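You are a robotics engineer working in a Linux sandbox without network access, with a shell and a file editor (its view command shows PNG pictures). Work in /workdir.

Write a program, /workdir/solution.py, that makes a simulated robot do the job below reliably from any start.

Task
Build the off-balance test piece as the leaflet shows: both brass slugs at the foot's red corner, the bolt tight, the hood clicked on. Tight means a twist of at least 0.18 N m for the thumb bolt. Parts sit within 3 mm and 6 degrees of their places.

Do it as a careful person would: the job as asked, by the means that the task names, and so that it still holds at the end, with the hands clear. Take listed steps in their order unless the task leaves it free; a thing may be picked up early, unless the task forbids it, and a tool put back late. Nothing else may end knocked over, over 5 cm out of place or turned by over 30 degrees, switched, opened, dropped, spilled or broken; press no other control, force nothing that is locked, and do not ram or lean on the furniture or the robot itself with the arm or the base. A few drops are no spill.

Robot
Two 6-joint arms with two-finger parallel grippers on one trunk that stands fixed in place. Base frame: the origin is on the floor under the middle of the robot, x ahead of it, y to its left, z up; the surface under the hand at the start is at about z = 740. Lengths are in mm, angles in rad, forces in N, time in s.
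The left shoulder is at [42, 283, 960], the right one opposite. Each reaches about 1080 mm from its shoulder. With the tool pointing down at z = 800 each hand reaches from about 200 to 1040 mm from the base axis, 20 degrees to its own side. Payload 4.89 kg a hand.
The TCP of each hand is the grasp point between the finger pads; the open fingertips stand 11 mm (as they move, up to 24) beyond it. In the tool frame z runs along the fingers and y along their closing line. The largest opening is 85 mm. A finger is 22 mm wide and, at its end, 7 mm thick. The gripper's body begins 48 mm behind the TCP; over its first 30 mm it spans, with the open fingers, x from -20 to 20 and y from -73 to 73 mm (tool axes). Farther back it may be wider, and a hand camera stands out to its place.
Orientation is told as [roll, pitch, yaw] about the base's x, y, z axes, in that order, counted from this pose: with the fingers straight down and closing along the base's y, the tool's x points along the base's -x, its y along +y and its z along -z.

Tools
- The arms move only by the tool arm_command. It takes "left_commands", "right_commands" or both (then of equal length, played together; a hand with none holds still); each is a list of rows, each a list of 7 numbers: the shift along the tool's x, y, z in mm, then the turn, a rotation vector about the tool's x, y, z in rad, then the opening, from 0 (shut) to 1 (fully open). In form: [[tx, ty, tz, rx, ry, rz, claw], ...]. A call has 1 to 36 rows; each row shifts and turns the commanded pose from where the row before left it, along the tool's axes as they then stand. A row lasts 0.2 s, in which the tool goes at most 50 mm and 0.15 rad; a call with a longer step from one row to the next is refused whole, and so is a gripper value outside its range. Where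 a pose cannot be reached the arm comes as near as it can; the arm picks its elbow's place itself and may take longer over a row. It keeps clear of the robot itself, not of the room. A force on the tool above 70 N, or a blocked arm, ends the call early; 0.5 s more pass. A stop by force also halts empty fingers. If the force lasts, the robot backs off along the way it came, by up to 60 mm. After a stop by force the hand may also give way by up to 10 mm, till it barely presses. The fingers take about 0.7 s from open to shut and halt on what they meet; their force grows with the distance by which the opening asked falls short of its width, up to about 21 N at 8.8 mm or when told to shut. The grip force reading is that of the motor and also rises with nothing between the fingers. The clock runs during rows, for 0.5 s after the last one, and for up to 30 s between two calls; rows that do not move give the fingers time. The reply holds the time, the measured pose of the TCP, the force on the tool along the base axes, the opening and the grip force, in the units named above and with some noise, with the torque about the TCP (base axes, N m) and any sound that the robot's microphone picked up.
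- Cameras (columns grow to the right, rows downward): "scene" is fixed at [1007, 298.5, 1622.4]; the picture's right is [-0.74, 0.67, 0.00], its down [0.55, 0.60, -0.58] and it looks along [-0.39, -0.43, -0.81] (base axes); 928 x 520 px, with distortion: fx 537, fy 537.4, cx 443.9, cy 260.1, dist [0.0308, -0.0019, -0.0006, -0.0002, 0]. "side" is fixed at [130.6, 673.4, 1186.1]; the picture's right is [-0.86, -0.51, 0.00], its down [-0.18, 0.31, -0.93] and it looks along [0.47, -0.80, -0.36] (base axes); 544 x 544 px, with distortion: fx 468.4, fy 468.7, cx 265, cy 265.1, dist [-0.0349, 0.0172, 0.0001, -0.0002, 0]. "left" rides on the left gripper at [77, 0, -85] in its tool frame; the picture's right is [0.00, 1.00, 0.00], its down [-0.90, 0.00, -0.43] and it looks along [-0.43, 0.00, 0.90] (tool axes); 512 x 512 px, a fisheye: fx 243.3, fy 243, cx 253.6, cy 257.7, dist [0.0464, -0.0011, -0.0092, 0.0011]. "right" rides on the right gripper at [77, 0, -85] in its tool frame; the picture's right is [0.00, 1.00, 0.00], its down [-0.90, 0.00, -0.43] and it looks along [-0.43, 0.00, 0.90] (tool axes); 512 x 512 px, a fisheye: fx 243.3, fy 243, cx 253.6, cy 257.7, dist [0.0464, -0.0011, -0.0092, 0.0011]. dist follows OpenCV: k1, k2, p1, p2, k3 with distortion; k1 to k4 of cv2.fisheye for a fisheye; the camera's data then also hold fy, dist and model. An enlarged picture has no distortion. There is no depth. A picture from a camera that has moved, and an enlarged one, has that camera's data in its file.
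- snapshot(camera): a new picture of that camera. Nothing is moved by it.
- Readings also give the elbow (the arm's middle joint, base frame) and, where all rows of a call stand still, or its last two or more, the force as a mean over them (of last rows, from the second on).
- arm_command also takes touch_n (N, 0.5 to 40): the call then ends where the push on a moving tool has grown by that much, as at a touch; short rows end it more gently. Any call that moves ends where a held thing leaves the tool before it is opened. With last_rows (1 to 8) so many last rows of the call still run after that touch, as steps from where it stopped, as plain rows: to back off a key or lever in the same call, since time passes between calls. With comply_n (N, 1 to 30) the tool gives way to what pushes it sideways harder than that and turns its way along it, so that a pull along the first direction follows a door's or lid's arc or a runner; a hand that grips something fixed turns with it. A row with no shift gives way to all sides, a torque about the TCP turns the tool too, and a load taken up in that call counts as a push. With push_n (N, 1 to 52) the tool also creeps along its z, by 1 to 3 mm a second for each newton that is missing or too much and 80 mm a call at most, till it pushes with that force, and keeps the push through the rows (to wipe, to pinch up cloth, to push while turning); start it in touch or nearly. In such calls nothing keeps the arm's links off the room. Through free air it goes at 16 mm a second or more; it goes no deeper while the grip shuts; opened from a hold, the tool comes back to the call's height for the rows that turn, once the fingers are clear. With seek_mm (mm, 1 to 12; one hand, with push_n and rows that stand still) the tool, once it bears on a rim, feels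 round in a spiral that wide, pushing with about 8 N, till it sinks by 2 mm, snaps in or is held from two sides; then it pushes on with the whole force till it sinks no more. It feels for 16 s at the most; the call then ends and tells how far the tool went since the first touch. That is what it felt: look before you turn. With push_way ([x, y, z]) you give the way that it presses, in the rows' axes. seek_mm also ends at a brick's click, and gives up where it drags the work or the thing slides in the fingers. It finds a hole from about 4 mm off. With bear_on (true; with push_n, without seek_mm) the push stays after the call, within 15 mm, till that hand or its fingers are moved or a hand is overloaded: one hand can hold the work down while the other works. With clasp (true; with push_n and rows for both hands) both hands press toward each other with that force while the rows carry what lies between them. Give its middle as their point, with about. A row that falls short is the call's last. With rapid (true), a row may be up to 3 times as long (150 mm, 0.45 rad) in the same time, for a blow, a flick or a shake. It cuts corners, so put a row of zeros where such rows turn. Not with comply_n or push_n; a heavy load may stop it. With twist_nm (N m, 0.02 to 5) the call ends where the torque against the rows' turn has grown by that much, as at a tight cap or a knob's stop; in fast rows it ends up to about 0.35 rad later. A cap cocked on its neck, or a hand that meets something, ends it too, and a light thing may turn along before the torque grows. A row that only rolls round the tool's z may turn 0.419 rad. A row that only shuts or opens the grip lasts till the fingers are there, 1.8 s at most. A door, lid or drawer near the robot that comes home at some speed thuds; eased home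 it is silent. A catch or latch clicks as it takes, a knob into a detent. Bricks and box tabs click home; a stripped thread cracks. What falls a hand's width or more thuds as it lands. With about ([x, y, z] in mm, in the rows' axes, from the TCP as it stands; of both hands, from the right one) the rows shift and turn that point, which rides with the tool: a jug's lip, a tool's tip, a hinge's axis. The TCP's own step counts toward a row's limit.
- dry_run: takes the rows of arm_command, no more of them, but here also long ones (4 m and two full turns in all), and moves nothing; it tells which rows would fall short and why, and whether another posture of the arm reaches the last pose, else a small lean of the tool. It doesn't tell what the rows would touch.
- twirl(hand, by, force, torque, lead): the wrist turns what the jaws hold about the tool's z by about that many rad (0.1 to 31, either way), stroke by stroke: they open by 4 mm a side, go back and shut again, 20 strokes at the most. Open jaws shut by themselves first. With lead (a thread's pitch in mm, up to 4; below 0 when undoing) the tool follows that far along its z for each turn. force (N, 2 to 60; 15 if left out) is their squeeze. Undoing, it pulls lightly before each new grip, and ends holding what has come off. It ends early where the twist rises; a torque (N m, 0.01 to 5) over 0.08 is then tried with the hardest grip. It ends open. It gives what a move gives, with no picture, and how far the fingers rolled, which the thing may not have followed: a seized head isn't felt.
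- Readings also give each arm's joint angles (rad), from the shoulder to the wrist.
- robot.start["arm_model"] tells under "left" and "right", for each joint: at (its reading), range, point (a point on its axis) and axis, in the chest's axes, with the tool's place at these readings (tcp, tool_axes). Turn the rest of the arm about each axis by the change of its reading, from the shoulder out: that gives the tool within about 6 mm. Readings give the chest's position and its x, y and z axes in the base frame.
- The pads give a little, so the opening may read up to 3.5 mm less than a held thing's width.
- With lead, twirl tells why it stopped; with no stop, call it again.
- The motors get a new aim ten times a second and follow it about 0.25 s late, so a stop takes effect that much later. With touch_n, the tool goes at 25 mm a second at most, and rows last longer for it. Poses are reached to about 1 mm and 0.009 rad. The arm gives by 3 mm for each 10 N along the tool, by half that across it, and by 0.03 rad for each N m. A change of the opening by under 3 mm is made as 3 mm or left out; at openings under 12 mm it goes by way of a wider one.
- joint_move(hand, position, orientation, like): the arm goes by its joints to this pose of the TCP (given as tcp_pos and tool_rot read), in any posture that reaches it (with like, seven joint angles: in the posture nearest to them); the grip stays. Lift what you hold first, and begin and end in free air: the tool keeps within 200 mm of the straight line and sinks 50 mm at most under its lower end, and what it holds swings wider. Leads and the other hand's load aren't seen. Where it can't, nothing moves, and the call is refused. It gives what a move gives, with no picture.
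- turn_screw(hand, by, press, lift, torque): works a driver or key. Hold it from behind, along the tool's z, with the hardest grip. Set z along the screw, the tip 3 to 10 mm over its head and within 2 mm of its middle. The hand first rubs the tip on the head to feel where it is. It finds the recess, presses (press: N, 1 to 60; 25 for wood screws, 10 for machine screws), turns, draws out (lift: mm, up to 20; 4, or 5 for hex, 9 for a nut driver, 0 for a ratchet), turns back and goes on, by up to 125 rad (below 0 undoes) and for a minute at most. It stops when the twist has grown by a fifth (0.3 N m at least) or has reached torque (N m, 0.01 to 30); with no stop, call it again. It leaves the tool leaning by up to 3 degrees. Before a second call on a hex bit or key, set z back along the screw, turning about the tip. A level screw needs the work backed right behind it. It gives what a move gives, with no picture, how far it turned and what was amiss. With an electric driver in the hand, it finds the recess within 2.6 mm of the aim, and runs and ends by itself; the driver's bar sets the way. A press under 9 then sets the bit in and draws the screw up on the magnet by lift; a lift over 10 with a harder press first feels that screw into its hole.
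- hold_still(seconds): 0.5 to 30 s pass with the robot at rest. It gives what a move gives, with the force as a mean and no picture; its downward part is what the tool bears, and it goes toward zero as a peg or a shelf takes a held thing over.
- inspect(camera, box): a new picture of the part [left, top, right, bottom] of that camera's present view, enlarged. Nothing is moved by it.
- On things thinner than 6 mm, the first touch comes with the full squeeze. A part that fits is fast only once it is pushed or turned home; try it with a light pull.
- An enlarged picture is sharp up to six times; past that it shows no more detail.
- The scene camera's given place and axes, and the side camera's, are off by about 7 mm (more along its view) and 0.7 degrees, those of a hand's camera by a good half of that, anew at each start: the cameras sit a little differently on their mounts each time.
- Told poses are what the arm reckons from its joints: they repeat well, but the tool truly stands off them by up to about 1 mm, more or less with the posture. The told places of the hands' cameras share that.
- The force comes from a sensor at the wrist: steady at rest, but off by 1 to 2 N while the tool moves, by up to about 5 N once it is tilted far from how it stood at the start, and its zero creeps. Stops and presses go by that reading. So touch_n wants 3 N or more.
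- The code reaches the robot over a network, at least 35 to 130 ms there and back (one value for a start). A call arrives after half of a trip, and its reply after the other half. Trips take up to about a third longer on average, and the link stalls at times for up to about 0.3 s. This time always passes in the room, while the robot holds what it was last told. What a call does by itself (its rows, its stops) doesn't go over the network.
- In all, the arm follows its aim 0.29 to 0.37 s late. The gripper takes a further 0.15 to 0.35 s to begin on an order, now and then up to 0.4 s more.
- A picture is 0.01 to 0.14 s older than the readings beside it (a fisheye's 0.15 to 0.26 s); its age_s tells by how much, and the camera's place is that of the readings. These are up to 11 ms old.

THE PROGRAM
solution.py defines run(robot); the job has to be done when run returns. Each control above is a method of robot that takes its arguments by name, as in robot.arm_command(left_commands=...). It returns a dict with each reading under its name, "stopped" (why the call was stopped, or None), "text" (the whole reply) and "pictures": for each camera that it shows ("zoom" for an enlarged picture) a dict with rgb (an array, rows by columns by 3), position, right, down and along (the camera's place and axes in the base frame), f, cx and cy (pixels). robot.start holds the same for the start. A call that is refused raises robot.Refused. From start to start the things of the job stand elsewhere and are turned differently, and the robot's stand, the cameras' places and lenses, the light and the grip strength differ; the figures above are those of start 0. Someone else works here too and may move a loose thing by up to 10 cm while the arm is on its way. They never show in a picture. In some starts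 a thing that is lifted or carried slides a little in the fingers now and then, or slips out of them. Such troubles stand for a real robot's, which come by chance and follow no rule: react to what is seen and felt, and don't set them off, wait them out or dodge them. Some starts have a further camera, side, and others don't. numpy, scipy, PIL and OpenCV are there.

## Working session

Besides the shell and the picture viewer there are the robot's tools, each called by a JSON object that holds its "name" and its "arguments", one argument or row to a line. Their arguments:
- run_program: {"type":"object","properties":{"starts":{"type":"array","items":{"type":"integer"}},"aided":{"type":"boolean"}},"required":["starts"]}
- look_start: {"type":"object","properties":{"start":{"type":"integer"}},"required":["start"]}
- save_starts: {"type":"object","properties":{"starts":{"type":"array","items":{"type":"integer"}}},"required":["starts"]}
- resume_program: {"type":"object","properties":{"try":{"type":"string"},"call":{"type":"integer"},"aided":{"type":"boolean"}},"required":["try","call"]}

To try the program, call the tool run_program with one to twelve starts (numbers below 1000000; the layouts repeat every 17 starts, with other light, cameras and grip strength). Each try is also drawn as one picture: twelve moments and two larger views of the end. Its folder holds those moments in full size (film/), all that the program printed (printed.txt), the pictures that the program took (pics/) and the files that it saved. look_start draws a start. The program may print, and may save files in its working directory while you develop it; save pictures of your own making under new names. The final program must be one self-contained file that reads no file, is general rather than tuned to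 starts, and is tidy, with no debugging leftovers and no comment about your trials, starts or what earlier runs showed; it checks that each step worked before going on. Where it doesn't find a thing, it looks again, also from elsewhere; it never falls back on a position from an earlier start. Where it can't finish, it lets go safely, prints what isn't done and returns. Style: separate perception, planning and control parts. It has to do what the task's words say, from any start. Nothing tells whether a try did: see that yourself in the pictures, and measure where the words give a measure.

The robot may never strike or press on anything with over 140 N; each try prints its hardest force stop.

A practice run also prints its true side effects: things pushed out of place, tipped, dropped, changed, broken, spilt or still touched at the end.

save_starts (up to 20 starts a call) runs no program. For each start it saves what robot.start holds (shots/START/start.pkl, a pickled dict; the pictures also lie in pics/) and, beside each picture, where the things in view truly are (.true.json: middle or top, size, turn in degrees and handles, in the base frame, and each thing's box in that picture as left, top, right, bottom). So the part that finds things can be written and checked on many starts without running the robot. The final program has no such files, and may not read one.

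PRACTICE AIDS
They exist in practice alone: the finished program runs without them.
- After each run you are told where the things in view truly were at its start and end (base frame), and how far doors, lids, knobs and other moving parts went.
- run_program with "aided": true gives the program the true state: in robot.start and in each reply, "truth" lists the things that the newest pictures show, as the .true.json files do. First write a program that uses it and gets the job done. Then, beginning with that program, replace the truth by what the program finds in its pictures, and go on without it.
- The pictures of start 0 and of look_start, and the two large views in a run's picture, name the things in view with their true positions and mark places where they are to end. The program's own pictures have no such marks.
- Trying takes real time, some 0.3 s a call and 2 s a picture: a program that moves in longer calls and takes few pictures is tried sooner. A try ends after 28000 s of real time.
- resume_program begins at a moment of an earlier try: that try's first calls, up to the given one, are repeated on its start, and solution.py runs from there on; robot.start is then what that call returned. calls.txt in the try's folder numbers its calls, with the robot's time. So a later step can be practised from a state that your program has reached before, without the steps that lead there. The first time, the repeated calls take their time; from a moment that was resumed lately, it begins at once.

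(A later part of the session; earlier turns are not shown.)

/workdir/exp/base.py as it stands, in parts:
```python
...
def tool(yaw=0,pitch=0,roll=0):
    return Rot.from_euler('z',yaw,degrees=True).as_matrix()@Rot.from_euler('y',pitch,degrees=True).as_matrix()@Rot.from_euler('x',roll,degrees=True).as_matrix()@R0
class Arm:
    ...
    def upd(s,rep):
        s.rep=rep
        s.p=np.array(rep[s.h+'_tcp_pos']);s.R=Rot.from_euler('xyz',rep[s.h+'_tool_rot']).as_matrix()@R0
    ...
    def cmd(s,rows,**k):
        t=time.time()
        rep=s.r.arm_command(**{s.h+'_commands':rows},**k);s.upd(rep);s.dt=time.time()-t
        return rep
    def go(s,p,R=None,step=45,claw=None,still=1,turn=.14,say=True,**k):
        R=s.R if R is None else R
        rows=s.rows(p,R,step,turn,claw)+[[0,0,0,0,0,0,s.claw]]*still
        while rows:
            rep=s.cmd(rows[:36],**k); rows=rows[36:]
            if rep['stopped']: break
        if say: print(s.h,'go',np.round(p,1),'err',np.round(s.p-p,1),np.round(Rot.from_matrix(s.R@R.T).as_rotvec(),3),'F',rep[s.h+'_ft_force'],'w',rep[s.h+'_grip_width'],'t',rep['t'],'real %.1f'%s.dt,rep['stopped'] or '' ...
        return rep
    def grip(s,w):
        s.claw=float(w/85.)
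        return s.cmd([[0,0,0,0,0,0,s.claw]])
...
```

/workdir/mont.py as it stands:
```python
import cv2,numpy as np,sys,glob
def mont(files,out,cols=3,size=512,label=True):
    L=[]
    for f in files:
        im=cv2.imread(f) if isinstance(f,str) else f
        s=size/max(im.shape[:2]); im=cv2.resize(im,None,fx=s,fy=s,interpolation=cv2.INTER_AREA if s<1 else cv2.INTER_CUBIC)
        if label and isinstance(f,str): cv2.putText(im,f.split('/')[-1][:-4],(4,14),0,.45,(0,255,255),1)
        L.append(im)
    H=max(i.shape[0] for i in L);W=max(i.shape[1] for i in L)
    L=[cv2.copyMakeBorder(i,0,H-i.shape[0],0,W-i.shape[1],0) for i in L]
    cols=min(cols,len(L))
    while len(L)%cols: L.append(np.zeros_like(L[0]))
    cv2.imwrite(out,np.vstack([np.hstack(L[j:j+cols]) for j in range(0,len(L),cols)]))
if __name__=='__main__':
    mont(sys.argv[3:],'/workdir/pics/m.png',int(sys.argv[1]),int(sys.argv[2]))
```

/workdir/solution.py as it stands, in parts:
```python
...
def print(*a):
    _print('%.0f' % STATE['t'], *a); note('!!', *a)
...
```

View /workdir/runs/011_start40/film.png

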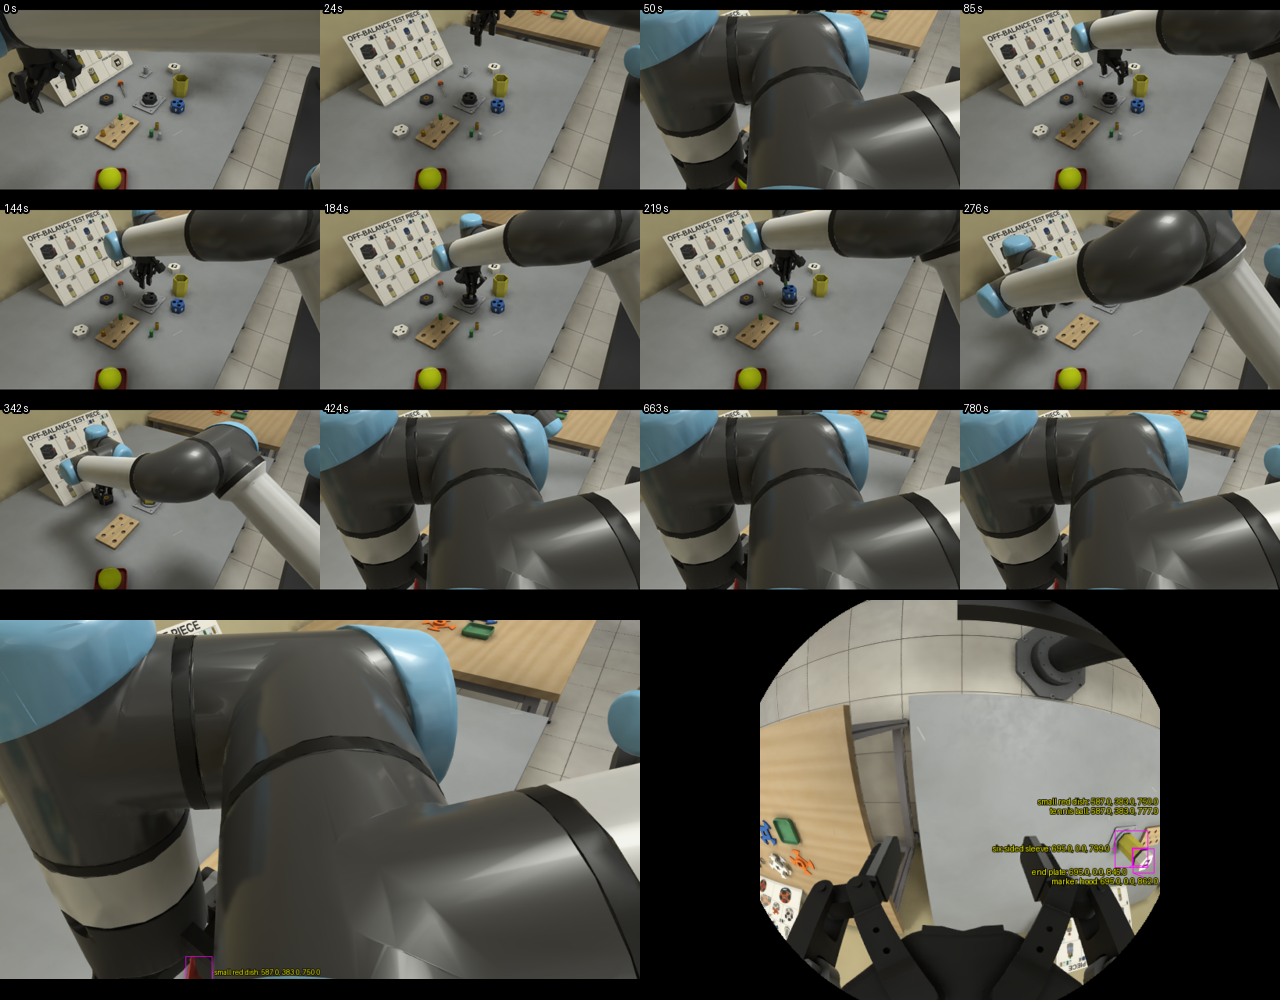

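```bash
cd /workdir && for s in 36 37 38 40 63; do echo "=== $s"; awk '/STEP hood/{f=1} f' runs/011_start$s/log.txt | awk '/INHAND/{f=1} f' | awk '{print} /LOWER/{n++; if(n==1) exit}' | sed 's/stopped in row \([0-9]*\) (right hand): the force on the tool changed by as much as was asked; the commanded pose now l/touch@\1/' | cut -c1-220; done; awk '/STEP hood/{f=1} f' runs/011_start40/log.txt | tail -22 | cut -c1-200
```

```text
=== 36
 599.7 INHAND hood [ 0.1  0.2 -0.   0.   0.3  0. ] edges 0.65
 599.7 GOAL [-0.5 -0.2 -0.  -0.  -0.  -0.2]
 601.2     r 3  [ 543.6 -151.1  913.4] F [1.0, 0.2, 0.5] Tz 0.01 w 56.0  
 604.8     r 16 {'touch_n': 6} [ 544.3 -150.6  882.3] F [0.6, 0.2, 1.1] Tz 0.01 w 56.0 stopped in row 15 (right hand): the force on the tool changed by as much as was asked; the commanded pose now  
 606.1     r 3 {'push_n': 8, 'comply_n': 2} [ 544.4 -150.5  882.2] F [0.2, -0.8, 7.4] Tz -0.05 w 56.0  
 607.2     r 4 {'touch_n': 6, 'comply_n': 3} [ 544.2 -150.4  882.2] F [0.5, -0.2, 2.1] Tz 0.0 w 56.0 touch@3 
 624.5     r 3 {'push_n': 8, 'seek_mm': 3} [ 545.4 -150.6  878.2] F [-0.7, 0.0, 8.1] Tz -0.02 w 56.0  ['the right tool went since the first touch: [1.1, -0.1, -4.0]']
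 625.5     r 2 {'touch_n': 6, 'comply_n': 3} [ 545.7 -151.   877.4] F [0.3, -0.1, 1.8] Tz 0.02 w 56.0 touch@2 ['heard: snap']
 628.1     r 9 {'touch_n': 26} [ 545.6 -150.6  877.3] F [-0.6, -0.2, 2.6] Tz -0.01 w 56.0 touch@9 
 628.1 LOWER False [ 2.   0.1  0.5  0.1  0.6 -1.1]
=== 37
 681.7 INHAND hood [-0.1 -0.3 -0.2 -0.1 -0.2 -0.1] edges 0.77
 681.7 GOAL [-0.4  0.2 -0.   0.  -0.  -0.3]
 683.3     r 3  [545.4 -49.4 913.5] F [1.0, -0.5, 1.2] Tz 0.01 w 56.1  
 687.1     r 16 {'touch_n': 6} [546.  -49.9 882. ] F [1.0, -0.2, 2.3] Tz 0.01 w 56.1 stopped in row 16 (right hand): the force on the tool changed by as much as was asked; the commanded pose now  
 688.5     r 3 {'push_n': 8, 'comply_n': 2} [545.8 -49.5 881.9] F [0.7, -2.1, 7.9] Tz 0.0 w 56.1  
 689.6     r 4 {'touch_n': 6, 'comply_n': 3} [546.  -49.7 882. ] F [0.6, -0.4, 3.0] Tz -0.01 w 56.1 touch@3 
 707.0     r 3 {'push_n': 8, 'seek_mm': 3} [546.1 -49.8 877.8] F [2.1, -0.7, 8.5] Tz 0.01 w 56.1  ['the right tool went since the first touch: [0.0, 0.0, -4.0]']
 708.3     r 2 {'touch_n': 6, 'comply_n': 3} [546.4 -49.6 877. ] F [0.3, 0.0, 2.8] Tz 0.0 w 56.1 touch@2 ['heard: snap']
 710.9     r 9 {'touch_n': 26} [546.8 -49.6 875.2] F [-3.7, -3.5, 25.7] Tz -0.02 w 56.1  
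 710.9 LOWER False [ 1.5  0.4 -1.4  0.2 -0.1 -2. ]
=== 38
 614.1 INHAND hood [-0.2  0.2  0.8 -0.  -0.2  0. ] edges 0.66
 614.1 GOAL [-0.5 -0.1 -0.   0.  -0.  -0.4]
 615.6     r 3  [692.9  50.3 914.7] F [-0.8, -0.3, 0.7] Tz 0.0 w 55.9  
 619.5     r 16 {'touch_n': 6} [694.4  50.4 883.4] F [-0.2, 1.0, 1.1] Tz -0.01 w 55.9 stopped in row 16 (right hand): the force on the tool changed by as much as was asked; the commanded pose now  
 620.8     r 3 {'push_n': 8, 'comply_n': 2} [694.   50.4 883.2] F [1.4, 2.0, 6.9] Tz -0.04 w 55.9  
 621.9     r 3 {'touch_n': 6, 'comply_n': 3} [694.2  50.5 883.3] F [-0.7, 0.5, 1.2] Tz -0.03 w 55.9 touch@3 
 639.3     r 3 {'push_n': 8, 'seek_mm': 3} [694.   49.7 879.7] F [1.5, 4.3, 7.9] Tz -0.07 w 55.9  ['the right tool went since the first touch: [-0.3, -0.9, -3.3]']
 640.4     r 2 {'touch_n': 6, 'comply_n': 3} [694.2  50.1 878.4] F [0.3, 0.8, 1.3] Tz -0.03 w 55.9 touch@2 ['heard: snap']
 642.9     r 9 {'touch_n': 26} [694.8  50.6 878.2] F [-3.4, -1.8, 22.3] Tz -0.02 w 55.9  
 642.9 LOWER False [ 1.4  0.8 -0.7  0.3 -0.2  0.4]
=== 40
 740.5 INHAND hood [ 0.1 -0.   0.6 -0.  -0.1 -0. ] edges 0.77
 740.5 GOAL [-0.1  0.9 -0.  -0.  -0.  -0.2]
 742.2     r 3  [696.7   0.3 913.1] F [-0.9, 0.8, -0.1] Tz -0.01 w 56.1  
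 746.0     r 16 {'touch_n': 6} [696.9  -0.9 882.1] F [-0.3, 0.3, 0.4] Tz -0.01 w 56.1 stopped in row 16 (right hand): the force on the tool changed by as much as was asked; the commanded pose now  
 747.3     r 3 {'push_n': 8, 'comply_n': 2} [697.   -0.9 882. ] F [-0.5, -2.4, 7.9] Tz -0.03 w 56.1  
 748.4     r 4 {'touch_n': 6, 'comply_n': 3} [697.   -0.9 882. ] F [0.0, -0.4, 1.0] Tz -0.02 w 56.1 touch@3 
 765.7     r 3 {'push_n': 8, 'seek_mm': 3} [698.1  -5.  878.7] F [-0.3, 3.9, 5.0] Tz 0.0 w 56.1  ['the right tool went since the first touch: [1.3, -4.1, -3.2]']
 766.9     r 2 {'touch_n': 6, 'comply_n': 3} [698.   -4.6 878.8] F [-1.2, 1.7, 0.7] Tz -0.02 w 56.1 touch@2 
 769.3     r 9 {'touch_n': 26} [697.9  -3.3 876.8] F [-3.4, 3.8, 20.7] Tz -0.05 w 56.1  ['heard: snap']
 769.3 LOWER True [ 1.5 -2.4 -0.4  1.3  0.4 -2.3]
=== 63
 740.8 INHAND hood [ 0.1  0.   0.3 -0.1 -0.2  0. ] edges 0.55
 740.8 GOAL [-0.   0.4  0.  -0.   0.  -0.5]
 742.3     r 3  [544.4 -48.5 914.4] F [0.2, -0.1, -0.2] Tz 0.01 w 56.0  
 746.0     r 16 {'touch_n': 6} [546.2 -48.6 883.6] F [-0.7, -1.4, 1.0] Tz 0.0 w 56.0 stopped in row 16 (right hand): the force on the tool changed by as much as was asked; the commanded pose now  
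 747.3     r 3 {'push_n': 8, 'comply_n': 2} [546.3 -48.7 883.2] F [-0.9, -2.3, 6.4] Tz -0.04 w 56.0  
 748.5     r 4 {'touch_n': 6, 'comply_n': 3} [545.9 -48.7 883.1] F [0.6, -0.3, 1.4] Tz -0.01 w 56.0 touch@4 
 766.5     r 3 {'push_n': 8, 'seek_mm': 3} [546.  -47.  879.9] F [-1.2, -3.4, 8.2] Tz 0.05 w 56.0  ['the right tool went since the first touch: [0.2, 2.0, 0.2]']
 767.6     r 2 {'touch_n': 6, 'comply_n': 3} [545.8 -47.2 878.8] F [0.2, -1.4, 1.2] Tz -0.01 w 56.0 touch@2 ['heard: snap']
 770.1     r 8 {'touch_n': 26} [546.  -47.5 878.7] F [-0.5, -0.6, 1.3] Tz -0.01 w 56.0 touch@8 
 770.1 LOWER False [ 1.   0.4  0.3 -0.6  0.1 -0.9]
 736.0     r 1  [ 724.1 -270.3  768.3] F [-0.5, 0.7, 0.5] Tz 0.01 w 56.1  
 740.5     r 19  [697.1  -0.6 913.3] F [-0.8, 0.4, -0.4] Tz -0.01 w 56.1  
 740.5   shot 63 hover
 740.5 INHAND hood [ 0.1 -0.   0.6 -0.  -0.1 -0. ] edges 0.77
 740.5 GOAL [-0.1  0.9 -0.  -0.  -0.  -0.2]
 742.2     r 3  [696.7   0.3 913.1] F [-0.9, 0.8, -0.1] Tz -0.01 w 56.1  
 746.0     r 16 {'touch_n': 6} [696.9  -0.9 882.1] F [-0.3, 0.3, 0.4] Tz -0.01 w 56.1 stopped in row 16 (right hand): the force on the tool changed by as much as was asked; the commanded pose now  
 747.3     r 3 {'push_n': 8, 'comply_n': 2} [697.   -0.9 882. ] F [-0.5, -2.4, 7.9] Tz -0.03 w 56.1  
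 748.4     r 4 {'touch_n': 6, 'comply_n': 3} [697.   -0.9 882. ] F [0.0, -0.4, 1.0] Tz -0.02 w 56.1 stopped in row 3 (right hand): the force on the tool changed by as much as was asked; the commanded 
 765.7     r 3 {'push_n': 8, 'seek_mm': 3} [698.1  -5.  878.7] F [-0.3, 3.9, 5.0] Tz 0.0 w 56.1  ['the right tool went since the first touch: [1.3, -4.1, -3.2]']
 766.9     r 2 {'touch_n': 6, 'comply_n': 3} [698.   -4.6 878.8] F [-1.2, 1.7, 0.7] Tz -0.02 w 56.1 stopped in row 2 (right hand): the force on the tool changed by as much as was asked; the commanded 
 769.3     r 9 {'touch_n': 26} [697.9  -3.3 876.8] F [-3.4, 3.8, 20.7] Tz -0.05 w 56.1  ['heard: snap']
 769.3 LOWER True [ 1.5 -2.4 -0.4  1.3  0.4 -2.3]
 771.0     r 1  [698.7  -2.9 876.6] F [-0.5, 0.2, -0.4] Tz -0.01 w 69.3  
 772.5     r 4  [697.7  -5.  911.5] F [-0.3, 0.9, -0.2] Tz -0.02 w 69.3  
 772.5 !! the right hand did not get to its place (out of reach)
 773.8     r 1  [697.7  -5.  911.5] F [-0.4, 0.9, -0.6] Tz -0.02 w 82.5  
 775.2     r 4  [697.6  -5.  957.1] F [-0.8, 0.4, -0.3] Tz -0.01 w 81.8  
 775.2   shot 64 confirm
 775.2 SITS True hood 0.79 [ 79.  98. 100.] [ 0.2 -0.1  0.1 -0.1 -0.2 -2.6]
 780.2     r 20  [ 451.4 -550.9 1047.4] F [-0.6, 0.7, -0.2] Tz -0.02 w 81.8  
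 780.2 !! The test piece is built.
```

```bash
cd /workdir && for s in 36 37 38 40 63; do echo "=== $s"; awk '/STEP bolt/{f=1} /STEP hood/{f=0} f' runs/011_start$s/log.txt | grep -E "twirl|'by'|TWIST|SITS|LOWER|INHAND|GOAL|PLAN|!!|REFINE|TRUE" | sed "s/{'hand.*lead': 1.0}//" | cut -c1-200;  awk '/STEP bolt/{f=1} /STEP hood/{f=0} f' runs/011_start$s/log.txt | awk '/rose to the torque/{f=1} f' | grep -oE "Tz [-0-9.]+" | tr -d 'Tz' | tr '\n' ' '; echo; done; grep -n -B12 -A3 "green slug looks diff" runs/011_start63/log.txt | cut -c1-200
```

```text
=== 36
 343.8 PLAN bolt [ 604.9 -360.5  748.8] right final w 26 tilts 39 45 q7 [159.8  -0.1]
 350.1 REFINE bolt 0.56 [ 0.3  0.5  0.  -0.  -0.   0.3] tilt 83.5
 350.1 TRUE [ 605.3 -360.3  748.8] [([606.0, -360.0, 748.0], -24.0, 83)]
 350.1 PLAN bolt [ 605.3 -360.3  748.8] right final w 26 tilts 39 45 q7 [159.9  -0.1]
 360.5 INHAND bolt [-0.5 -0.4  2.1  0.2 -0.3 -0.2] edges 0.69
 360.5 GOAL [-0.1 -0.5 -0.  -0.   0.  -0.2]
 370.9 LOWER True [ 0.8 -0.3 -0.  -0.2 -0.3  0.2]
 373.7 SITS True bolt 0.50 [ 50.  98. 100.] [-0.1 -0.3 -0.2 -0.   0.2 -0. ]
 444.9     r 0  [ 544.8 -150.2  884.8] F [0.4, -0.6, 0.8] Tz 0.0 w 38.5  ['fingers rolled: 16.005', 'strokes: 7']
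 519.9     r 0  [ 545.6 -149.7  884.5] F [0.3, 0.4, 1.0] Tz 0.0 w 38.5 the twist at the wrist rose to the torque asked for ['fingers rolled: 15.394', 'strokes: 8']
 541.6 TWIST 0.2
 559.8     r 0  [ 544.8 -149.9  886.6] F [0.8, 0.1, 0.2] Tz 0.01 w 38.5 the twist at the wrist rose to the torque asked for ['fingers rolled: 0.0', 'strokes: 2']
 581.4 TWIST 0.22999999999999998
 584.1 SITS True bolt 0.75 [ 75.  98. 100.] [ 0.2 -0.3 -0.1  0.1  0.2  0. ]
 0.0  0.01  0.0  0.0  0.08  0.15  0.16  0.13  0.14  0.11  0.13  0.14  0.19  0.13  0.2  0.16  0.15  0.18  0.0  -0.01  0.01  0.01  0.02  0.0  0.01  0.04  0.08  0.15  0.17  0.18  0.17  0.2  0.19  0.18  0.24  0.2  0.23  0.2  0.24  0.01  0.0 
=== 37
 404.0 PLAN bolt [ 591.5 -151.3  748.8] left final w 26 tilts 39 45 q7 [-125.7  -12.3]
 416.1 REFINE bolt 0.64 [-0.1  0.8  0.   0.  -0.   0.4] tilt 83.5
 416.1 TRUE [ 591.9 -151.1  748.8] [([592.0, -151.0, 748.0], 10.0, 83)]
 416.1 PLAN bolt [ 591.9 -151.1  748.8] left final w 26 tilts 39 45 q7 [-125.5  -12.3]
 430.9 INHAND bolt [ 0.  -0.1 -0.2  0.   0.   0. ] edges 0.62
 430.9 GOAL [ 0.5 -0.6  0.  -0.   0.  -0.1]
 442.0 LOWER True [-1.4  1.9  0.7  0.1  0.   0. ]
 445.0 SITS True bolt 0.48 [ 48.  98. 100.] [0.2 0.2 0.  0.1 0.2 0. ]
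 517.8     l 0  [545.4 -50.  883.9] F [0.5, 0.2, -0.8] Tz 0.01 w 38.5  ['fingers rolled: 16.005', 'strokes: 7']
 593.1     l 0  [544.6 -49.5 885.6] F [0.5, -0.2, -1.2] Tz 0.0 w 38.7 it turns too hard, or the strokes slip, at about 0.27 N m ['fingers rolled: 15.708', 'strokes: 8']
 616.9 TWIST 0.21
 636.0     l 0  [545.  -49.8 885.8] F [0.4, -0.5, -0.7] Tz 0.0 w 38.7 the twist at the wrist rose to the torque asked for ['fingers rolled: 0.122', 'strokes: 2']
 659.5 TWIST 0.24000000000000002
 662.5 SITS True bolt 0.75 [ 75.  98. 100.] [-0.1  0.1 -0.1 -0.   0.   0. ]
 0.0  -0.01  0.0  -0.01  0.04  0.03  0.13  0.19  0.2  0.21  0.21  0.2  0.23  0.19  0.23  0.19  0.22  0.2  0.01  -0.01 
=== 38
 347.9 PLAN bolt [882.  -51.6 748.8] left final w 26 tilts 39 45 q7 [128.8  -9.9]
 358.9 REFINE bolt 0.64 [ 0.6  0.2 -0.   0.   0.   0.5] tilt 83.5
 358.9 TRUE [883.  -50.9 748.8] [([883.0, -51.0, 748.0], -69.0, 83)]
 358.9 PLAN bolt [883.  -50.9 748.8] left final w 26 tilts 39 45 q7 [130.1  -9.9]
 370.2 INHAND bolt [-0.1 -0.   0.2  0.  -0.1 -0. ] edges 0.46
 370.2 GOAL [ 0.2 -1.2 -0.   0.   0.  -0.2]
 395.9 LOWER True [-1.8 -0.6  0.5 -0.4  0.  -0.4]
 398.6 SITS True bolt 0.48 [ 48.  98. 100.] [-0.1  0.1 -0.1  0.   0.2  0. ]
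 469.0     l 0  [694.6  49.6 885.4] F [0.3, -0.5, -0.4] Tz -0.01 w 38.4  ['fingers rolled: 16.005', 'strokes: 7']
 535.2     l 0  [694.7  49.4 885. ] F [0.0, -0.6, -0.2] Tz -0.01 w 38.4 it turns too hard, or the strokes slip, at about 0.25 N m ['fingers rolled: 14.835', 'strokes: 7']
 560.4 TWIST 0.19999999999999998
 578.5     l 0  [695.7  49.8 886.6] F [-0.2, -0.5, -0.2] Tz -0.01 w 38.4 the twist at the wrist rose to the torque asked for ['fingers rolled: 0.0', 'strokes: 2']
 590.9 TWIST 0.29
 593.9 SITS True bolt 0.73 [ 73.  98. 100.] [-0.1  0.2 -0.1 -0.1  0.   0. ]
 -0.01  -0.01  -0.05  -0.04  0.01  0.02  0.1  0.2  0.2  0.24  0.25  -0.01  -0.03 
=== 40
 353.0 PLAN bolt [838.7  -4.4 748.8] right table [ 521.3 -270.   743.2] w 26 tilts 16 7 q7 [-55.3  -1.7]
 366.8 REFINE bolt 0.47 [-0.2  0.2 -0.  -0.  -0.  -0.1] tilt 83.5
 366.8 TRUE [838.6  -4.6 748.8] [([839.0, -4.0, 748.0], 140.0, 83)]
 366.8 PLAN bolt [838.6  -4.6 748.8] right table [ 521.3 -270.   743.2] w 26 tilts 16 7 q7 [-55.5  -1.7]
 380.0 INHAND bolt [-0.1 -0.2  1.2  0.  -0.  -0.1] edges 0.36
 380.0 GOAL [0. 0. 0. 0. 0. 0.]
 383.6 LOWER True [ 0.4  0.1 -1.1  0.2 -0.2 -0. ]
 386.1 PLAN bolt [ 570.  -270.   748.8] right final w 26 tilts 38 45 q7 [-1. 21.]
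 389.4 REFINE bolt 0.01 [-0.3  0.4 -0.  -0.  -0.  -0.5] tilt 83.5
 389.4 !! the bolt is not where it was
 407.2 PLAN bolt [ 569.5 -257.   748.8] right final w 26 tilts 39 45 q7 [ 6. 21.]
 414.4 REFINE bolt 0.41 [ 0.   0.2  0.   0.   0.  -0.1] tilt 83.5
 414.4 TRUE [ 568.8 -256.3  748.8] [([569.0, -255.0, 748.0], 99.0, 83)]
 414.4 PLAN bolt [ 568.8 -256.3  748.8] right final w 26 tilts 39 45 q7 [ 4.9 21. ]
 423.6 INHAND bolt [-0.1  0.1  1.9 -0.  -0.2  0. ] edges 0.68
 423.6 GOAL [1.1 0.3 0.  0.  0.  0.1]
 434.2 LOWER True [ 0.7  1.4  0.1 -0.  -0.1  0.3]
 437.1 SITS True bolt 0.48 [ 48.  98. 100.] [ 0.   0.1 -0.  -0.2  0.2 -0. ]
 508.6     r 0  [695.4  -0.5 883.3] F [-0.9, 0.2, -0.1] Tz 0.01 w 38.3  ['fingers rolled: 16.005', 'strokes: 7']
 583.6     r 0  [695.1  -0.9 884.3] F [0.0, 0.6, -0.6] Tz 0.01 w 38.9 it turns too hard, or the strokes slip, at about 0.25 N m ['fingers rolled: 15.289', 'strokes: 8']
 605.1 TWIST 0.19
 622.9     r 0  [696.2  -0.7 885.6] F [-0.9, 0.4, 0.3] Tz 0.0 w 38.9 the twist at the wrist rose to the torque asked for ['fingers rolled: 0.017', 'strokes: 2']
 644.4 TWIST 0.18000000000000002
 662.9     r 0  [696.2  -1.  885.1] F [0.2, 0.7, -0.3] Tz -0.01 w 38.9 the twist at the wrist rose to the torque asked for ['fingers rolled: 0.105', 'strokes: 2']
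 684.5 TWIST 0.19999999999999998
 702.5     r 0  [696.5  -0.9 884.9] F [-0.2, 0.9, 0.2] Tz -0.01 w 38.9 the twist at the wrist rose to the torque asked for ['fingers rolled: 0.105', 'strokes: 2']
 723.8 TWIST 0.27
 726.5 SITS True bolt 0.75 [ 75.  98. 100.] [-0.2 -0.1 -0.1  0.  -0.  -0. ]
 0.0  -0.01  -0.01  -0.01  0.01  0.02  0.11  0.15  0.16  0.17  0.16  0.17  0.17  0.15  0.14  0.13  0.15  0.13  0.0  -0.02  0.0  -0.01  0.0  0.0  0.01  0.02  0.12  0.18  0.17  0.2  0.18  0.18  0.21  0.19  0.17  0.2  0.18  0.17  0.17  0.0  -0.01  0.0  -0.01  0.0  -0.02  -0.01  0.03  0.04  0.1  0.2  0.2  0.19  0.21  0.22  0.26  0.23  0.23  0.22  0.22  0.23  0.01  0.0 
=== 63
 460.8 PLAN bolt [ 701.7 -247.2  752.8] right table [ 780.  -388.7  743.2] w 6 tilts 7 6 q7 [-12.4 -81.7]
 468.4 REFINE bolt 0.52 [ 0.4 -0.3 -0.   0.   0.   0.1] tilt 83.5
 468.4 TRUE [ 702.3 -247.8  752.8] [([702.0, -247.0, 751.0], -10.0, 80)]
 468.4 PLAN bolt [ 702.3 -247.8  752.8] right table [ 780.  -388.7  743.2] w 6 tilts 7 6 q7 [-13.7 -83.7]
 473.6 REFINE bolt 0.47 [ 0.2 -0.6 -0.   0.   0.  -0.5] tilt 83.5
 473.6 TRUE [ 702.3 -247.3  752.8] [([702.0, -247.0, 751.0], -10.0, 80)]
 473.6 PLAN bolt [ 702.3 -247.3  752.8] right table [ 780.  -388.7  743.2] w 6 tilts 16 6 q7 [ -8.2 -83.7]
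 478.8 REFINE bolt 0.49 [ 0.2 -0.9 -0.   0.   0.  -0.6] tilt 83.5
 478.8 TRUE [ 702.5 -248.2  752.8] [([702.0, -247.0, 751.0], -10.0, 80)]
 478.8 PLAN bolt [ 702.5 -248.2  752.8] right table [ 780.  -388.7  743.2] w 6 tilts 7 6 q7 [-14.8 -83.7]
 484.2 REFINE bolt 0.51 [-0.  -0.8 -0.   0.   0.  -0.6] tilt 83.5
 484.2 TRUE [ 702.2 -247.5  752.8] [([702.0, -247.0, 751.0], -10.0, 80)]
 484.2 PLAN bolt [ 702.2 -247.5  752.8] right table [ 780.  -388.7  743.2] w 6 tilts 16 6 q7 [ -8.6 -83.7]
 484.2 !! the bolt looks different each time
 484.2 PLAN bolt [ 702.2 -247.5  752.8] right table [ 780.  -388.7  743.2] w 6 tilts 16 6 q7 [ -8.6 -83.7]
 492.3 REFINE bolt 0.46 [ 0.1 -0.7 -0.   0.   0.  -0.5] tilt 83.5
 492.3 TRUE [ 702.1 -247.8  752.8] [([702.0, -247.0, 751.0], -10.0, 80)]
 492.3 PLAN bolt [ 702.1 -247.8  752.8] right table [ 780.  -388.7  743.2] w 6 tilts 7 6 q7 [-14.5 -83.7]
 497.6 REFINE bolt 0.51 [ 0.1 -0.2 -0.   0.   0.  -0.2] tilt 83.5
 497.6 TRUE [ 702.3 -247.4  752.8] [([702.0, -247.0, 751.0], -10.0, 80)]
 497.6 PLAN bolt [ 702.3 -247.4  752.8] right table [ 780.  -388.7  743.2] w 6 tilts 16 6 q7 [ -8.2 -83.7]
 503.0 REFINE bolt 0.49 [ 0.1 -0.7 -0.   0.   0.  -0.6] tilt 83.5
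 503.0 TRUE [ 702.2 -247.9  752.8] [([702.0, -247.0, 751.0], -10.0, 80)]
 503.0 PLAN bolt [ 702.2 -247.9  752.8] right table [ 780.  -388.7  743.2] w 6 tilts 7 6 q7 [-14.6 -83.7]
 508.3 REFINE bolt 0.50 [ 0.  -1.2 -0.   0.   0.  -0.8] tilt 83.5
 508.3 TRUE [ 702.3 -247.6  752.8] [([702.0, -247.0, 751.0], -10.0, 80)]
 508.3 PLAN bolt [ 702.3 -247.6  752.8] right table [ 780.  -388.7  743.2] w 6 tilts 7 6 q7 [-14.  -83.7]
 520.1 INHAND bolt [ 1.2  0.   2.2  0.   2.2 -0.1] edges 0.61
 520.1 GOAL [ 0.  0.  0. -0. -0.  0.]
 523.7 LOWER True [ 0.5 -0.2  1.3 -0.   0.1 -0.1]
 526.2 PLAN bolt [ 780.  -340.   748.8] right final w 26 tilts 38 45 q7 [75.2 21.6]
 533.9 REFINE bolt 0.46 [ 0.9 -0.1  0.  -0.   0.   0.5] tilt 83.5
 533.9 TRUE [ 781.1 -339.9  748.8] [([780.0, -340.0, 748.0], -91.0, 83)]
 533.9 PLAN bolt [ 781.1 -339.9  748.8] right final w 26 tilts 39 45 q7 [75.1 21.6]
 544.1 INHAND bolt [ 0.   0.6  2.1 -0.2  0.   0.2] edges 0.50
 544.1 GOAL [ 0.6 -0.7 -0.   0.   0.   0.3]
 555.0 LOWER True [ 0.7 -0.4  0.3  0.1 -0.3 -0.2]
 557.8 SITS True bolt 0.48 [ 48.  98. 100.] [ 0.1 -0.   0.1 -0.2  0.2 -0. ]
 627.7     r 0  [545.2 -49.9 884.5] F [0.1, -0.1, 0.0] Tz 0.02 w 38.4  ['fingers rolled: 16.005', 'strokes: 7']
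 702.7     r 0  [544.5 -49.7 884.6] F [0.0, -0.1, 0.0] Tz 0.01 w 38.4 the twist at the wrist rose to the torque asked for ['fingers rolled: 15.481', 'strokes: 8']
 724.0 TWIST 0.24
 726.8 SITS True bolt 0.75 [ 75.  98. 100.] [ 0.1 -0.1 -0.1 -0.   0.1 -0. ]
 0.01  0.01  0.01  0.0  0.06  0.16  0.17  0.18  0.2  0.2  0.19  0.21  0.2  0.19  0.18  0.2  0.24  0.2  -0.01  0.0 
166- 272.9 TRUE [561.4  24.6 747.2] [([559.0, -41.0, 813.0], 47.0, 0), ([562.0, 25.0, 747.0], -89.0, 90)]
167- 272.9 PLAN green slug [561.4  24.6 747.2] left table [690.  40. 740.] w 14 tilts 30 60 q7 [-74.1  45.1]
168- 283.4     l 30  [561.6  35.2 813.4] F [0.1, 0.7, 0.8] Tz 0.01 w 27.7  
169- 283.4   shot 39 look_closely
170- 283.4 REFINE green slug 0.62 [-0.1 -0.5  0.   0.   0.  -0. ] tilt 90.0
171- 283.4 TRUE [561.3  25.6 747.2] [([559.0, -41.0, 813.0], 47.0, 0), ([562.0, 25.0, 747.0], -89.0, 90)]
172- 283.4 PLAN green slug [561.3  25.6 747.2] left table [690.  40. 740.] w 14 tilts 45 45 q7 [ 98.2 -83. ]
173- 294.0     l 30  [562.3  42.  811.5] F [-0.4, 1.5, 1.2] Tz 0.08 w 27.7  
174- 294.0   shot 40 look_closely
175- 294.0 REFINE green slug 0.57 [-0.6  0.2 -0.  -0.  -0.  -0.1] tilt 90.0
176- 294.0 TRUE [561.3  24.9 747.2] [([559.0, -41.0, 813.0], 47.0, 0), ([562.0, 25.0, 747.0], -89.0, 90)]
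177- 294.0 PLAN green slug [561.3  24.9 747.2] left table [690.  40. 740.] w 14 tilts 30 60 q7 [-74.1  45.1]
178: 294.0 !! the green slug looks different each time
179- 294.0 PLAN green slug [561.3  24.9 747.2] left table [690.  40. 740.] w 14 tilts 30 60 q7 [-74.1  45.1]
180- 308.0     l 30  [561.7  36.  813.1] F [0.0, 0.7, 1.1] Tz 0.02 w 27.7  
181- 308.0   shot 41 look_closely
```

```bash
cd /workdir && grep -n -A3 twirl runs/011_start40/calls.txt | cut -c1-160 | head -30; ls exp; cat exp/base.py | head -60; cat t/common.py
```

```text
199:199 508.6 s twirl
200-200 509.9 s arm_command
201:201 583.6 s twirl
202-202 584.7 s arm_command
203-203 586.0 s arm_command
204-204 587.2 s arm_command
--
222:222 622.9 s twirl
223-223 624.0 s arm_command
224-224 625.2 s arm_command
225-225 626.5 s arm_command
--
243:243 662.9 s twirl
244-244 664.2 s arm_command
245-245 665.5 s arm_command
246-246 666.7 s arm_command
--
264:264 702.5 s twirl
265-265 703.6 s arm_command
266-266 704.8 s arm_command
267-267 706.1 s arm_command
base.py
cal0.pkl
e1.py
e2.py
e3.py
e4.py
e5.py
e6.py
e7.py
geo.py
geo1.py
geo2.py
geo3.py
import numpy as np, time, pickle
from scipy.spatial.transform import Rotation as Rot
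R0=np.diag([-1.,1,-1])
def tool(yaw=0,pitch=0,roll=0):
    return Rot.from_euler('z',yaw,degrees=True).as_matrix()@Rot.from_euler('y',pitch,degrees=True).as_matrix()@Rot.from_euler('x',roll,degrees=True).as_matrix()@R0
class Arm:
    def __init__(s,robot,h):
        s.r=robot;s.h=h;s.claw=1.0;s.upd(robot.start); s.cp,s.cR=s.p.copy(),s.R.copy()
    def upd(s,rep):
        s.rep=rep
        s.p=np.array(rep[s.h+'_tcp_pos']);s.R=Rot.from_euler('xyz',rep[s.h+'_tool_rot']).as_matrix()@R0
    def rows(s,p,R,step=45,turn=.14,claw=None):
        if claw is not None: s.claw=claw
        d=np.asarray(p,float)-s.p; w=Rot.from_matrix(s.R.T@R).as_rotvec()
        n=max(1,int(np.ceil(max(np.linalg.norm(d)/step,np.linalg.norm(w)/turn))))
        out=[]
        for i in range(n):
            Ri=s.R@Rot.from_rotvec(w*i/n).as_matrix()
            out.append([*map(float,Ri.T@d/n),*map(float,w/n),s.claw])
        return out
    def cmd(s,rows,**k):
        t=time.time()
        rep=s.r.arm_command(**{s.h+'_commands':rows},**k);s.upd(rep);s.dt=time.time()-t
        return rep
    def go(s,p,R=None,step=45,claw=None,still=1,turn=.14,say=True,**k):
        R=s.R if R is None else R
        rows=s.rows(p,R,step,turn,claw)+[[0,0,0,0,0,0,s.claw]]*still
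        while rows:
            rep=s.cmd(rows[:36],**k); rows=rows[36:]
            if rep['stopped']: break
        if say: print(s.h,'go',np.round(p,1),'err',np.round(s.p-p,1),np.round(Rot.from_matrix(s.R@R.T).as_rotvec(),3),'F',rep[s.h+'_ft_force'],'w',rep[s.h+'_grip_width'],'t',rep['t'],'real %.1f'%s.dt,rep['stopped'] or '')
        return rep
    def grip(s,w):
        s.claw=float(w/85.)
        return s.cmd([[0,0,0,0,0,0,s.claw]])
CAMP=np.array([77.,0,-85]); 
def fish(cam,P):
    X=(np.atleast_2d(P)-cam['position'])@np.array([cam['right'],cam['down'],cam['along']]).T
    r=np.hypot(X[:,0],X[:,1])+1e-9; th=np.arctan2(r,X[:,2]); k=cam['dist']
    td=th*(1+k[0]*th**2+k[1]*th**4+k[2]*th**6+k[3]*th**8)
    return np.c_[cam['f']*td*X[:,0]/r+cam['cx'],cam['fy']*td*X[:,1]/r+cam['cy']]
SHOTS=[]
def camnow(a):
    c=dict(a.r.start['pictures'][a.h]) if a.h in a.r.start['pictures'] else dict(f=243.3,fy=243.,cx=256,cy=256,dist=[0.0464,0,-0.009,0.001])
    c['position']=a.p+a.R@CAMP; c['right']=a.R@[0,1,0]; c['down']=a.R@[-.9016,0,-.4325]; c['along']=a.R@[-.4325,0,.9016]
    return c
def zoom(a,P,rad,tag):
    c=camnow(a); P=np.array(P,float); uv=fish(c,P)[0]; h=max(42,245*np.arcsin(min(.9,rad/np.linalg.norm(P-c['position']))))
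    box=[int(np.clip(v,0,512)) for v in (uv[0]-h,uv[1]-h,uv[0]+h,uv[1]+h)]
    r=a.r.inspect(camera=a.h,box=box); p=dict(r['pictures']['zoom'])
    p.update(tag=tag,hand=a.h,tcp=a.p.copy(),R=a.R.copy(),truth=r.get('truth'),w=a.rep[a.h+'_grip_width'],P=P); SHOTS.append(p)
    return p
def dump(): pickle.dump(SHOTS,open('shots.pkl','wb'))
def find(rep,name): return [t for t in rep['truth'] if t['name']==name]
def lookat(a,P,yaw,pitch=0,d=150,down=0):
    R=tool(yaw,pitch); ray=R@Rot.from_euler('y',-down,degrees=True).apply([-.4325,0,.9016])
    a.go(np.array(P)-ray*d-R@CAMP,R,still=2,say=False)
def fly(a,p,yaw,pitch=0,claw=None,still=2,say=False,step=45):
    y0,p0=getattr(a,'yp',(0,0)); p=np.array(p,float)
    if claw is not None: a.claw=claw/85
import sys,pickle,glob,time; sys.path[:0]=['/workdir','/workdir/t']
from lib import *
import lib
from mont import mont
np.set_printoptions(precision=2,suppress=True,linewidth=170)
KIND={'brass slug':BRASS,'aluminium slug':ALUMINIUM,'green plastic slug':PLASTIC,'slug carrier':CARRIER,'slug keeper':KEEPER,'six-sided sleeve':SLEEVE,'end plate':END_PLATE,'thumb bolt':BOLT,'marker hood':HOOD,'test piece foot':FOOT}
def tpose(t):
    sh=KIND[t['name']]
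    R=spin(t['yaw']*DEG)@lean(t['tilt']*DEG)
    if sh is BOLT: R=spin((t['yaw']+180)*DEG)@lean((83.5 if t['tilt']==83 else t['tilt'])*DEG)
    T=shift(*t['centre'])@R@shift(z=-sh.height/2)
    if t['tilt']==0 and abs(T[2,3]-740)<1.1: T[2,3]=740
    return sh,T
def truths(S):
    T={}
    for s in [S[0].get('start',{})]+S:
        for t in s.get('truth') or []:
            if t['name'] in KIND: T[(t['name'],tuple(t['centre']))]=tpose(t)
    return list(T.values())
def load(d):
    S=pickle.load(open(d+'/shots.pkl','rb')); M={'left':Mount(),'right':Mount()}
    V=[]
    for s in S:
        v=View(s,M[s['hand']],s['w'],420 if s['tag']=='survey' else norm(s['P']-s['position'])); v.tag=s['tag'];v.hand=s['hand'];v.rgb=s['rgb']; V.append(v)
    return S,M,V
def draw(view,items,k=2,crop=None):
    im=cv2.resize(np.uint8(view.sharp if not hasattr(view,'rgb') else view.rgb)[...,::-1],None,fx=k,fy=k,interpolation=cv2.INTER_CUBIC)
    for sh,T in items:
        (l,),(eye,)=view.in_camera(sh,T[None]); e=sh.edges; s=eye-e[:,:3]
        e=e[(np.maximum((e[:,6:9]*s).sum(1),(e[:,9:]*s).sum(1))>0)&view.unhidden(sh,l,e[:,:3],())]
        P=apply(l,e[:,:3]); U=view.focal*P[:,:2]/P[:,2:]+view.centre
        for u in U[(abs(U)<2000).all(1)]: cv2.circle(im,tuple(int(round(v)) for v in (u+.5)*k-.5),1 if k>1 and view.focal>600 else 0,(255,0,255),-1)
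    if crop is not None:
        u=view.project(crop[0][None])[:,0]*k; im=cv2.getRectSubPix(im,(crop[1]*k,)*2,tuple(map(float,u)))
    return im
RUNS=sorted(glob.glob('/workdir/runs/00[89]_start*'))
def loadcal(d):
    S,M,V=load(d); c,f=pickle.load(open('/workdir/t/cal.pkl','rb'))[d]
    for k in M: M[k].seat,M[k].offset=c[k]
    for v in V: v.mask_fingers()
    return S,M,V,f
SH={s.name:s for s in PARTS+FIXTURES+(FOOT,)}
def shots(run): return pickle.load(open('/workdir/runs/%s/shots.pkl'%run,'rb'))
def viewof(s):
    p=dict(s); p['rgb']=cv2.imdecode(s['rgb'],1); v=View(p,Mount(s['seat'],s['offset']),s['w'],s['depth']); v.rgb=p['rgb']; return v
def heldpose(s): return s['tool']@inv(s['load'][1])
def label(im,t):
    cv2.putText(im,t,(5,22),0,.7,(0,255,255),2); return im
```

```bash
cd /workdir && cat > exp/e8.py <<'EOF'
def run(robot):
    a=Arm(robot,'right'); print(robot.start['text'][-300:])
    def tr():
        r=robot.inspect(camera='right',box=[160,160,350,350]); T={t['name'].split()[-1]:t for t in r['truth']}
        return ' '.join('%s %s z%s'%(k,T[k]['yaw'],T[k]['centre'][2]) for k in ('bolt','plate','sleeve','foot') if k in T)
    def sweep(n,step):
        a.grip(0); r=a.cmd([[0]*7]*4); print('shut',r['right_ft_torque'],r['right_gripper_force'],tr()); out=[]
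        for k in range(n):
            r=a.cmd([[0,0,0,0,0,step,0]]+[[0]*7]*3); out.append(r['right_ft_torque'][2])
            if r.get('heard'): print('HEARD',r['heard'])
            if k%3==2: print('%.1f'%np.degrees(r['right_tool_rot'][2]),out,tr()); out=[]
        r=robot.hold_still(seconds=5); print('still',r['right_ft_torque'],tr())
        a.grip(39); print('open',tr())
        a.go([695.3,-.5,885.5],tool(0),say=False); 
    r=robot.inspect(camera='right',box=[160,160,350,350]); print([t for t in r['truth'] if 'bolt' in t['name']])
    a.claw=39/85; a.go([695.3,-.5,885.5],tool(0)); print(tr())
    sweep(24,.02)
    for tq in (.28,.4):
        r=robot.twirl(hand='right',by=3,force=15,torque=tq,lead=1.0); a.upd(r); print(tq,r['stopped'],r.get('heard'),r['text'].split('\n')[-3:],tr())
        a.claw=39/85; a.go([695.3,-.5,885.5],tool(0),say=False)
        sweep(15,.02)
EOF
cat exp/base.py exp/e8.py > solution.py
```

```text
(no output)
```

{"name": "resume_program", "arguments": {
  "try": "011_start40",
  "call": 201,
  "aided": true
}}

```text
start 40: the program ran to its end; ended at 744 s after 105 calls; force stops 0; side effects: none; picture: runs/012_start40/film.png
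truly, at the start (base frame, mm): brass slug middle [590.0, 114.0, 756.0], turned 76.0 degrees; aluminium slug middle [557.0, 149.0, 756.0], turned -84.0 degrees; aluminium slug middle [730.0, 200.0, 761.0], turned -90.0 degrees; brass slug middle [730.0, 250.0, 761.0], turned -90.0 degrees; green plastic slug middle [589.0, 155.0, 756.0], turned 10.0 degrees; green plastic slug middle [730.0, 150.0, 761.0], turned -90.0 degrees; slug carrier middle [576.0, -23.0, 759.0], turned 11.0 degrees; slug keeper middle [815.0, 277.0, 750.0], turned 179.0 degrees; six-sided sleeve middle [616.0, -121.0, 781.0], turned 149.0 degrees; end plate middle [853.0, 89.0, 751.0], turned 8.0 degrees; thumb bolt middle [839.0, -4.0, 748.0], turned 140.0 degrees; marker hood middle [723.0, -269.0, 753.0], turned -75.0 degrees; tennis ball middle [587.0, 383.0, 777.0], turned 125.0 degrees; test piece foot middle [695.0, 0.0, 762.0], turned -90.0 degrees; small red dish middle [587.0, 383.0, 750.0], turned -55.0 degrees
truly, at the end (base frame, mm): brass slug middle [694.0, -15.0, 813.0], turned 1.0 degrees; aluminium slug middle [709.0, 7.0, 776.0], turned -100.0 degrees; aluminium slug middle [682.0, 8.0, 776.0], turned -92.0 degrees; brass slug middle [695.0, -15.0, 776.0], turned -166.0 degrees; green plastic slug middle [708.0, 7.0, 813.0], turned 41.0 degrees; green plastic slug middle [682.0, 8.0, 813.0], turned -93.0 degrees; slug carrier middle [695.0, 0.0, 796.0], turned 28.0 degrees; slug keeper middle [695.0, 0.0, 824.0], turned 148.0 degrees; six-sided sleeve middle [695.0, 0.0, 799.0], turned 147.0 degrees; end plate middle [695.0, 0.0, 845.0], turned -34.0 degrees; thumb bolt middle [695.0, 0.0, 821.0], turned 41.0 degrees; marker hood middle [723.0, -269.0, 753.0],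 turned -75.0 degrees; test piece foot middle [695.0, 0.0, 762.0], turned -91.0 degrees; tennis ball middle [587.0, 383.0, 777.0], turned 125.0 degrees; test piece leaflet middle [1047.0, -10.0, 873.0], turned -96.0 degrees; small red dish middle [587.0, 383.0, 750.0], turned -55.0 degrees
.19] bolt 59.0 z821.0 plate -33.0 z845.0 sleeve 148.0 z799.0 foot -91.0 z762.0
-23.7 [0.15, 0.19, 0.13] bolt 58.0 z821.0 plate -33.0 z845.0 sleeve 148.0 z799.0 foot -91.0 z762.0
-27.4 [0.14, 0.14, 0.12] bolt 57.0 z821.0 plate -33.0 z845.0 sleeve 148.0 z799.0 foot -91.0 z762.0
still [-0.01, -0.01, 0.06] bolt 57.0 z821.0 plate -33.0 z845.0 sleeve 148.0 z799.0 foot -91.0 z762.0
open bolt 57.0 z821.0 plate -33.0 z845.0 sleeve 148.0 z799.0 foot -91.0 z762.0
0.28 the twist at the wrist rose to the torque asked for None ['fingers rolled: 0.017', 'strokes: 2', 'stopped: the twist at the wrist rose to the torque asked for'] bolt 59.0 z821.0 plate -31.0 z845.0 sleeve 150.0 z799.0 foot -89.0 z762.0
shut [-0.05, 0.03, 0.01] 21.2 bolt 59.0 z821.0 plate -31.0 z845.0 sleeve 150.0 z799.0 foot -89.0 z762.0
-2.8 [0.0, 0.01, 0.12] bolt 56.0 z821.0 plate -33.0 z845.0 sleeve 148.0 z799.0 foot -91.0 z762.0
-6.2 [0.13, 0.14, 0.12] bolt 55.0 z821.0 plate -34.0 z845.0 sleeve 148.0 z799.0 foot -91.0 z762.0
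-10.1 [0.12, 0.13, 0.13] bolt 54.0 z821.0 plate -34.0 z845.0 sleeve 148.0 z799.0 foot -91.0 z762.0
-13.4 [0.13, 0.15, 0.15] bolt 54.0 z821.0 plate -34.0 z845.0 sleeve 148.0 z799.0 foot -91.0 z762.0
-16.7 [0.16, 0.14, 0.14] bolt 52.0 z821.0 plate -34.0 z845.0 sleeve 147.0 z799.0 foot -91.0 z762.0
still [0.03, -0.07, 0.08] bolt 52.0 z821.0 plate -34.0 z845.0 sleeve 148.0 z799.0 foot -91.0 z762.0
open bolt 52.0 z821.0 plate -34.0 z845.0 sleeve 148.0 z799.0 foot -91.0 z762.0
0.4 it turns too hard, or the strokes slip, at about 0.34 N m None ['fingers rolled: 2.304', 'strokes: 4', 'stopped: it turns too hard, or the strokes slip, at about 0.34 N m'] bolt 48.0 z821.0 plate -33.0 z845.0 sleeve 149.0 z799.0 foot -90.0 z762.0
shut [-0.07, -0.05, -0.02] 21.2 bolt 48.0 z821.0 plate -33.0 z845.0 sleeve 149.0 z799.0 foot -90.0 z762.0
-3.2 [0.03, 0.16, 0.21] bolt 46.0 z821.0 plate -34.0 z845.0 sleeve 147.0 z799.0 foot -91.0 z762.0
-6.6 [0.2, 0.23, 0.19] bolt 44.0 z821.0 plate -35.0 z845.0 sleeve 147.0 z799.0 foot -91.0 z762.0
-10.1 [0.18, 0.17, 0.2] bolt 43.0 z821.0 plate -35.0 z845.0 sleeve 147.0 z799.0 foot -91.0 z762.0
-13.4 [0.17, 0.17, 0.18] bolt 42.0 z821.0 plate -35.0 z845.0 sleeve 147.0 z799.0 foot -91.0 z762.0
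-17.1 [0.16, 0.18, 0.18] bolt 41.0 z821.0 plate -35.0 z845.0 sleeve 147.0 z799.0 foot -91.0 z762.0
still [-0.07, -0.08, 0.11] bolt 41.0 z821.0 plate -34.0 z845.0 sleeve 147.0 z799.0 foot -91.0 z762.0
open bolt 41.0 z821.0 plate -34.0 z845.0 sleeve 147.0 z799.0 foot -91.0 z762.0
```

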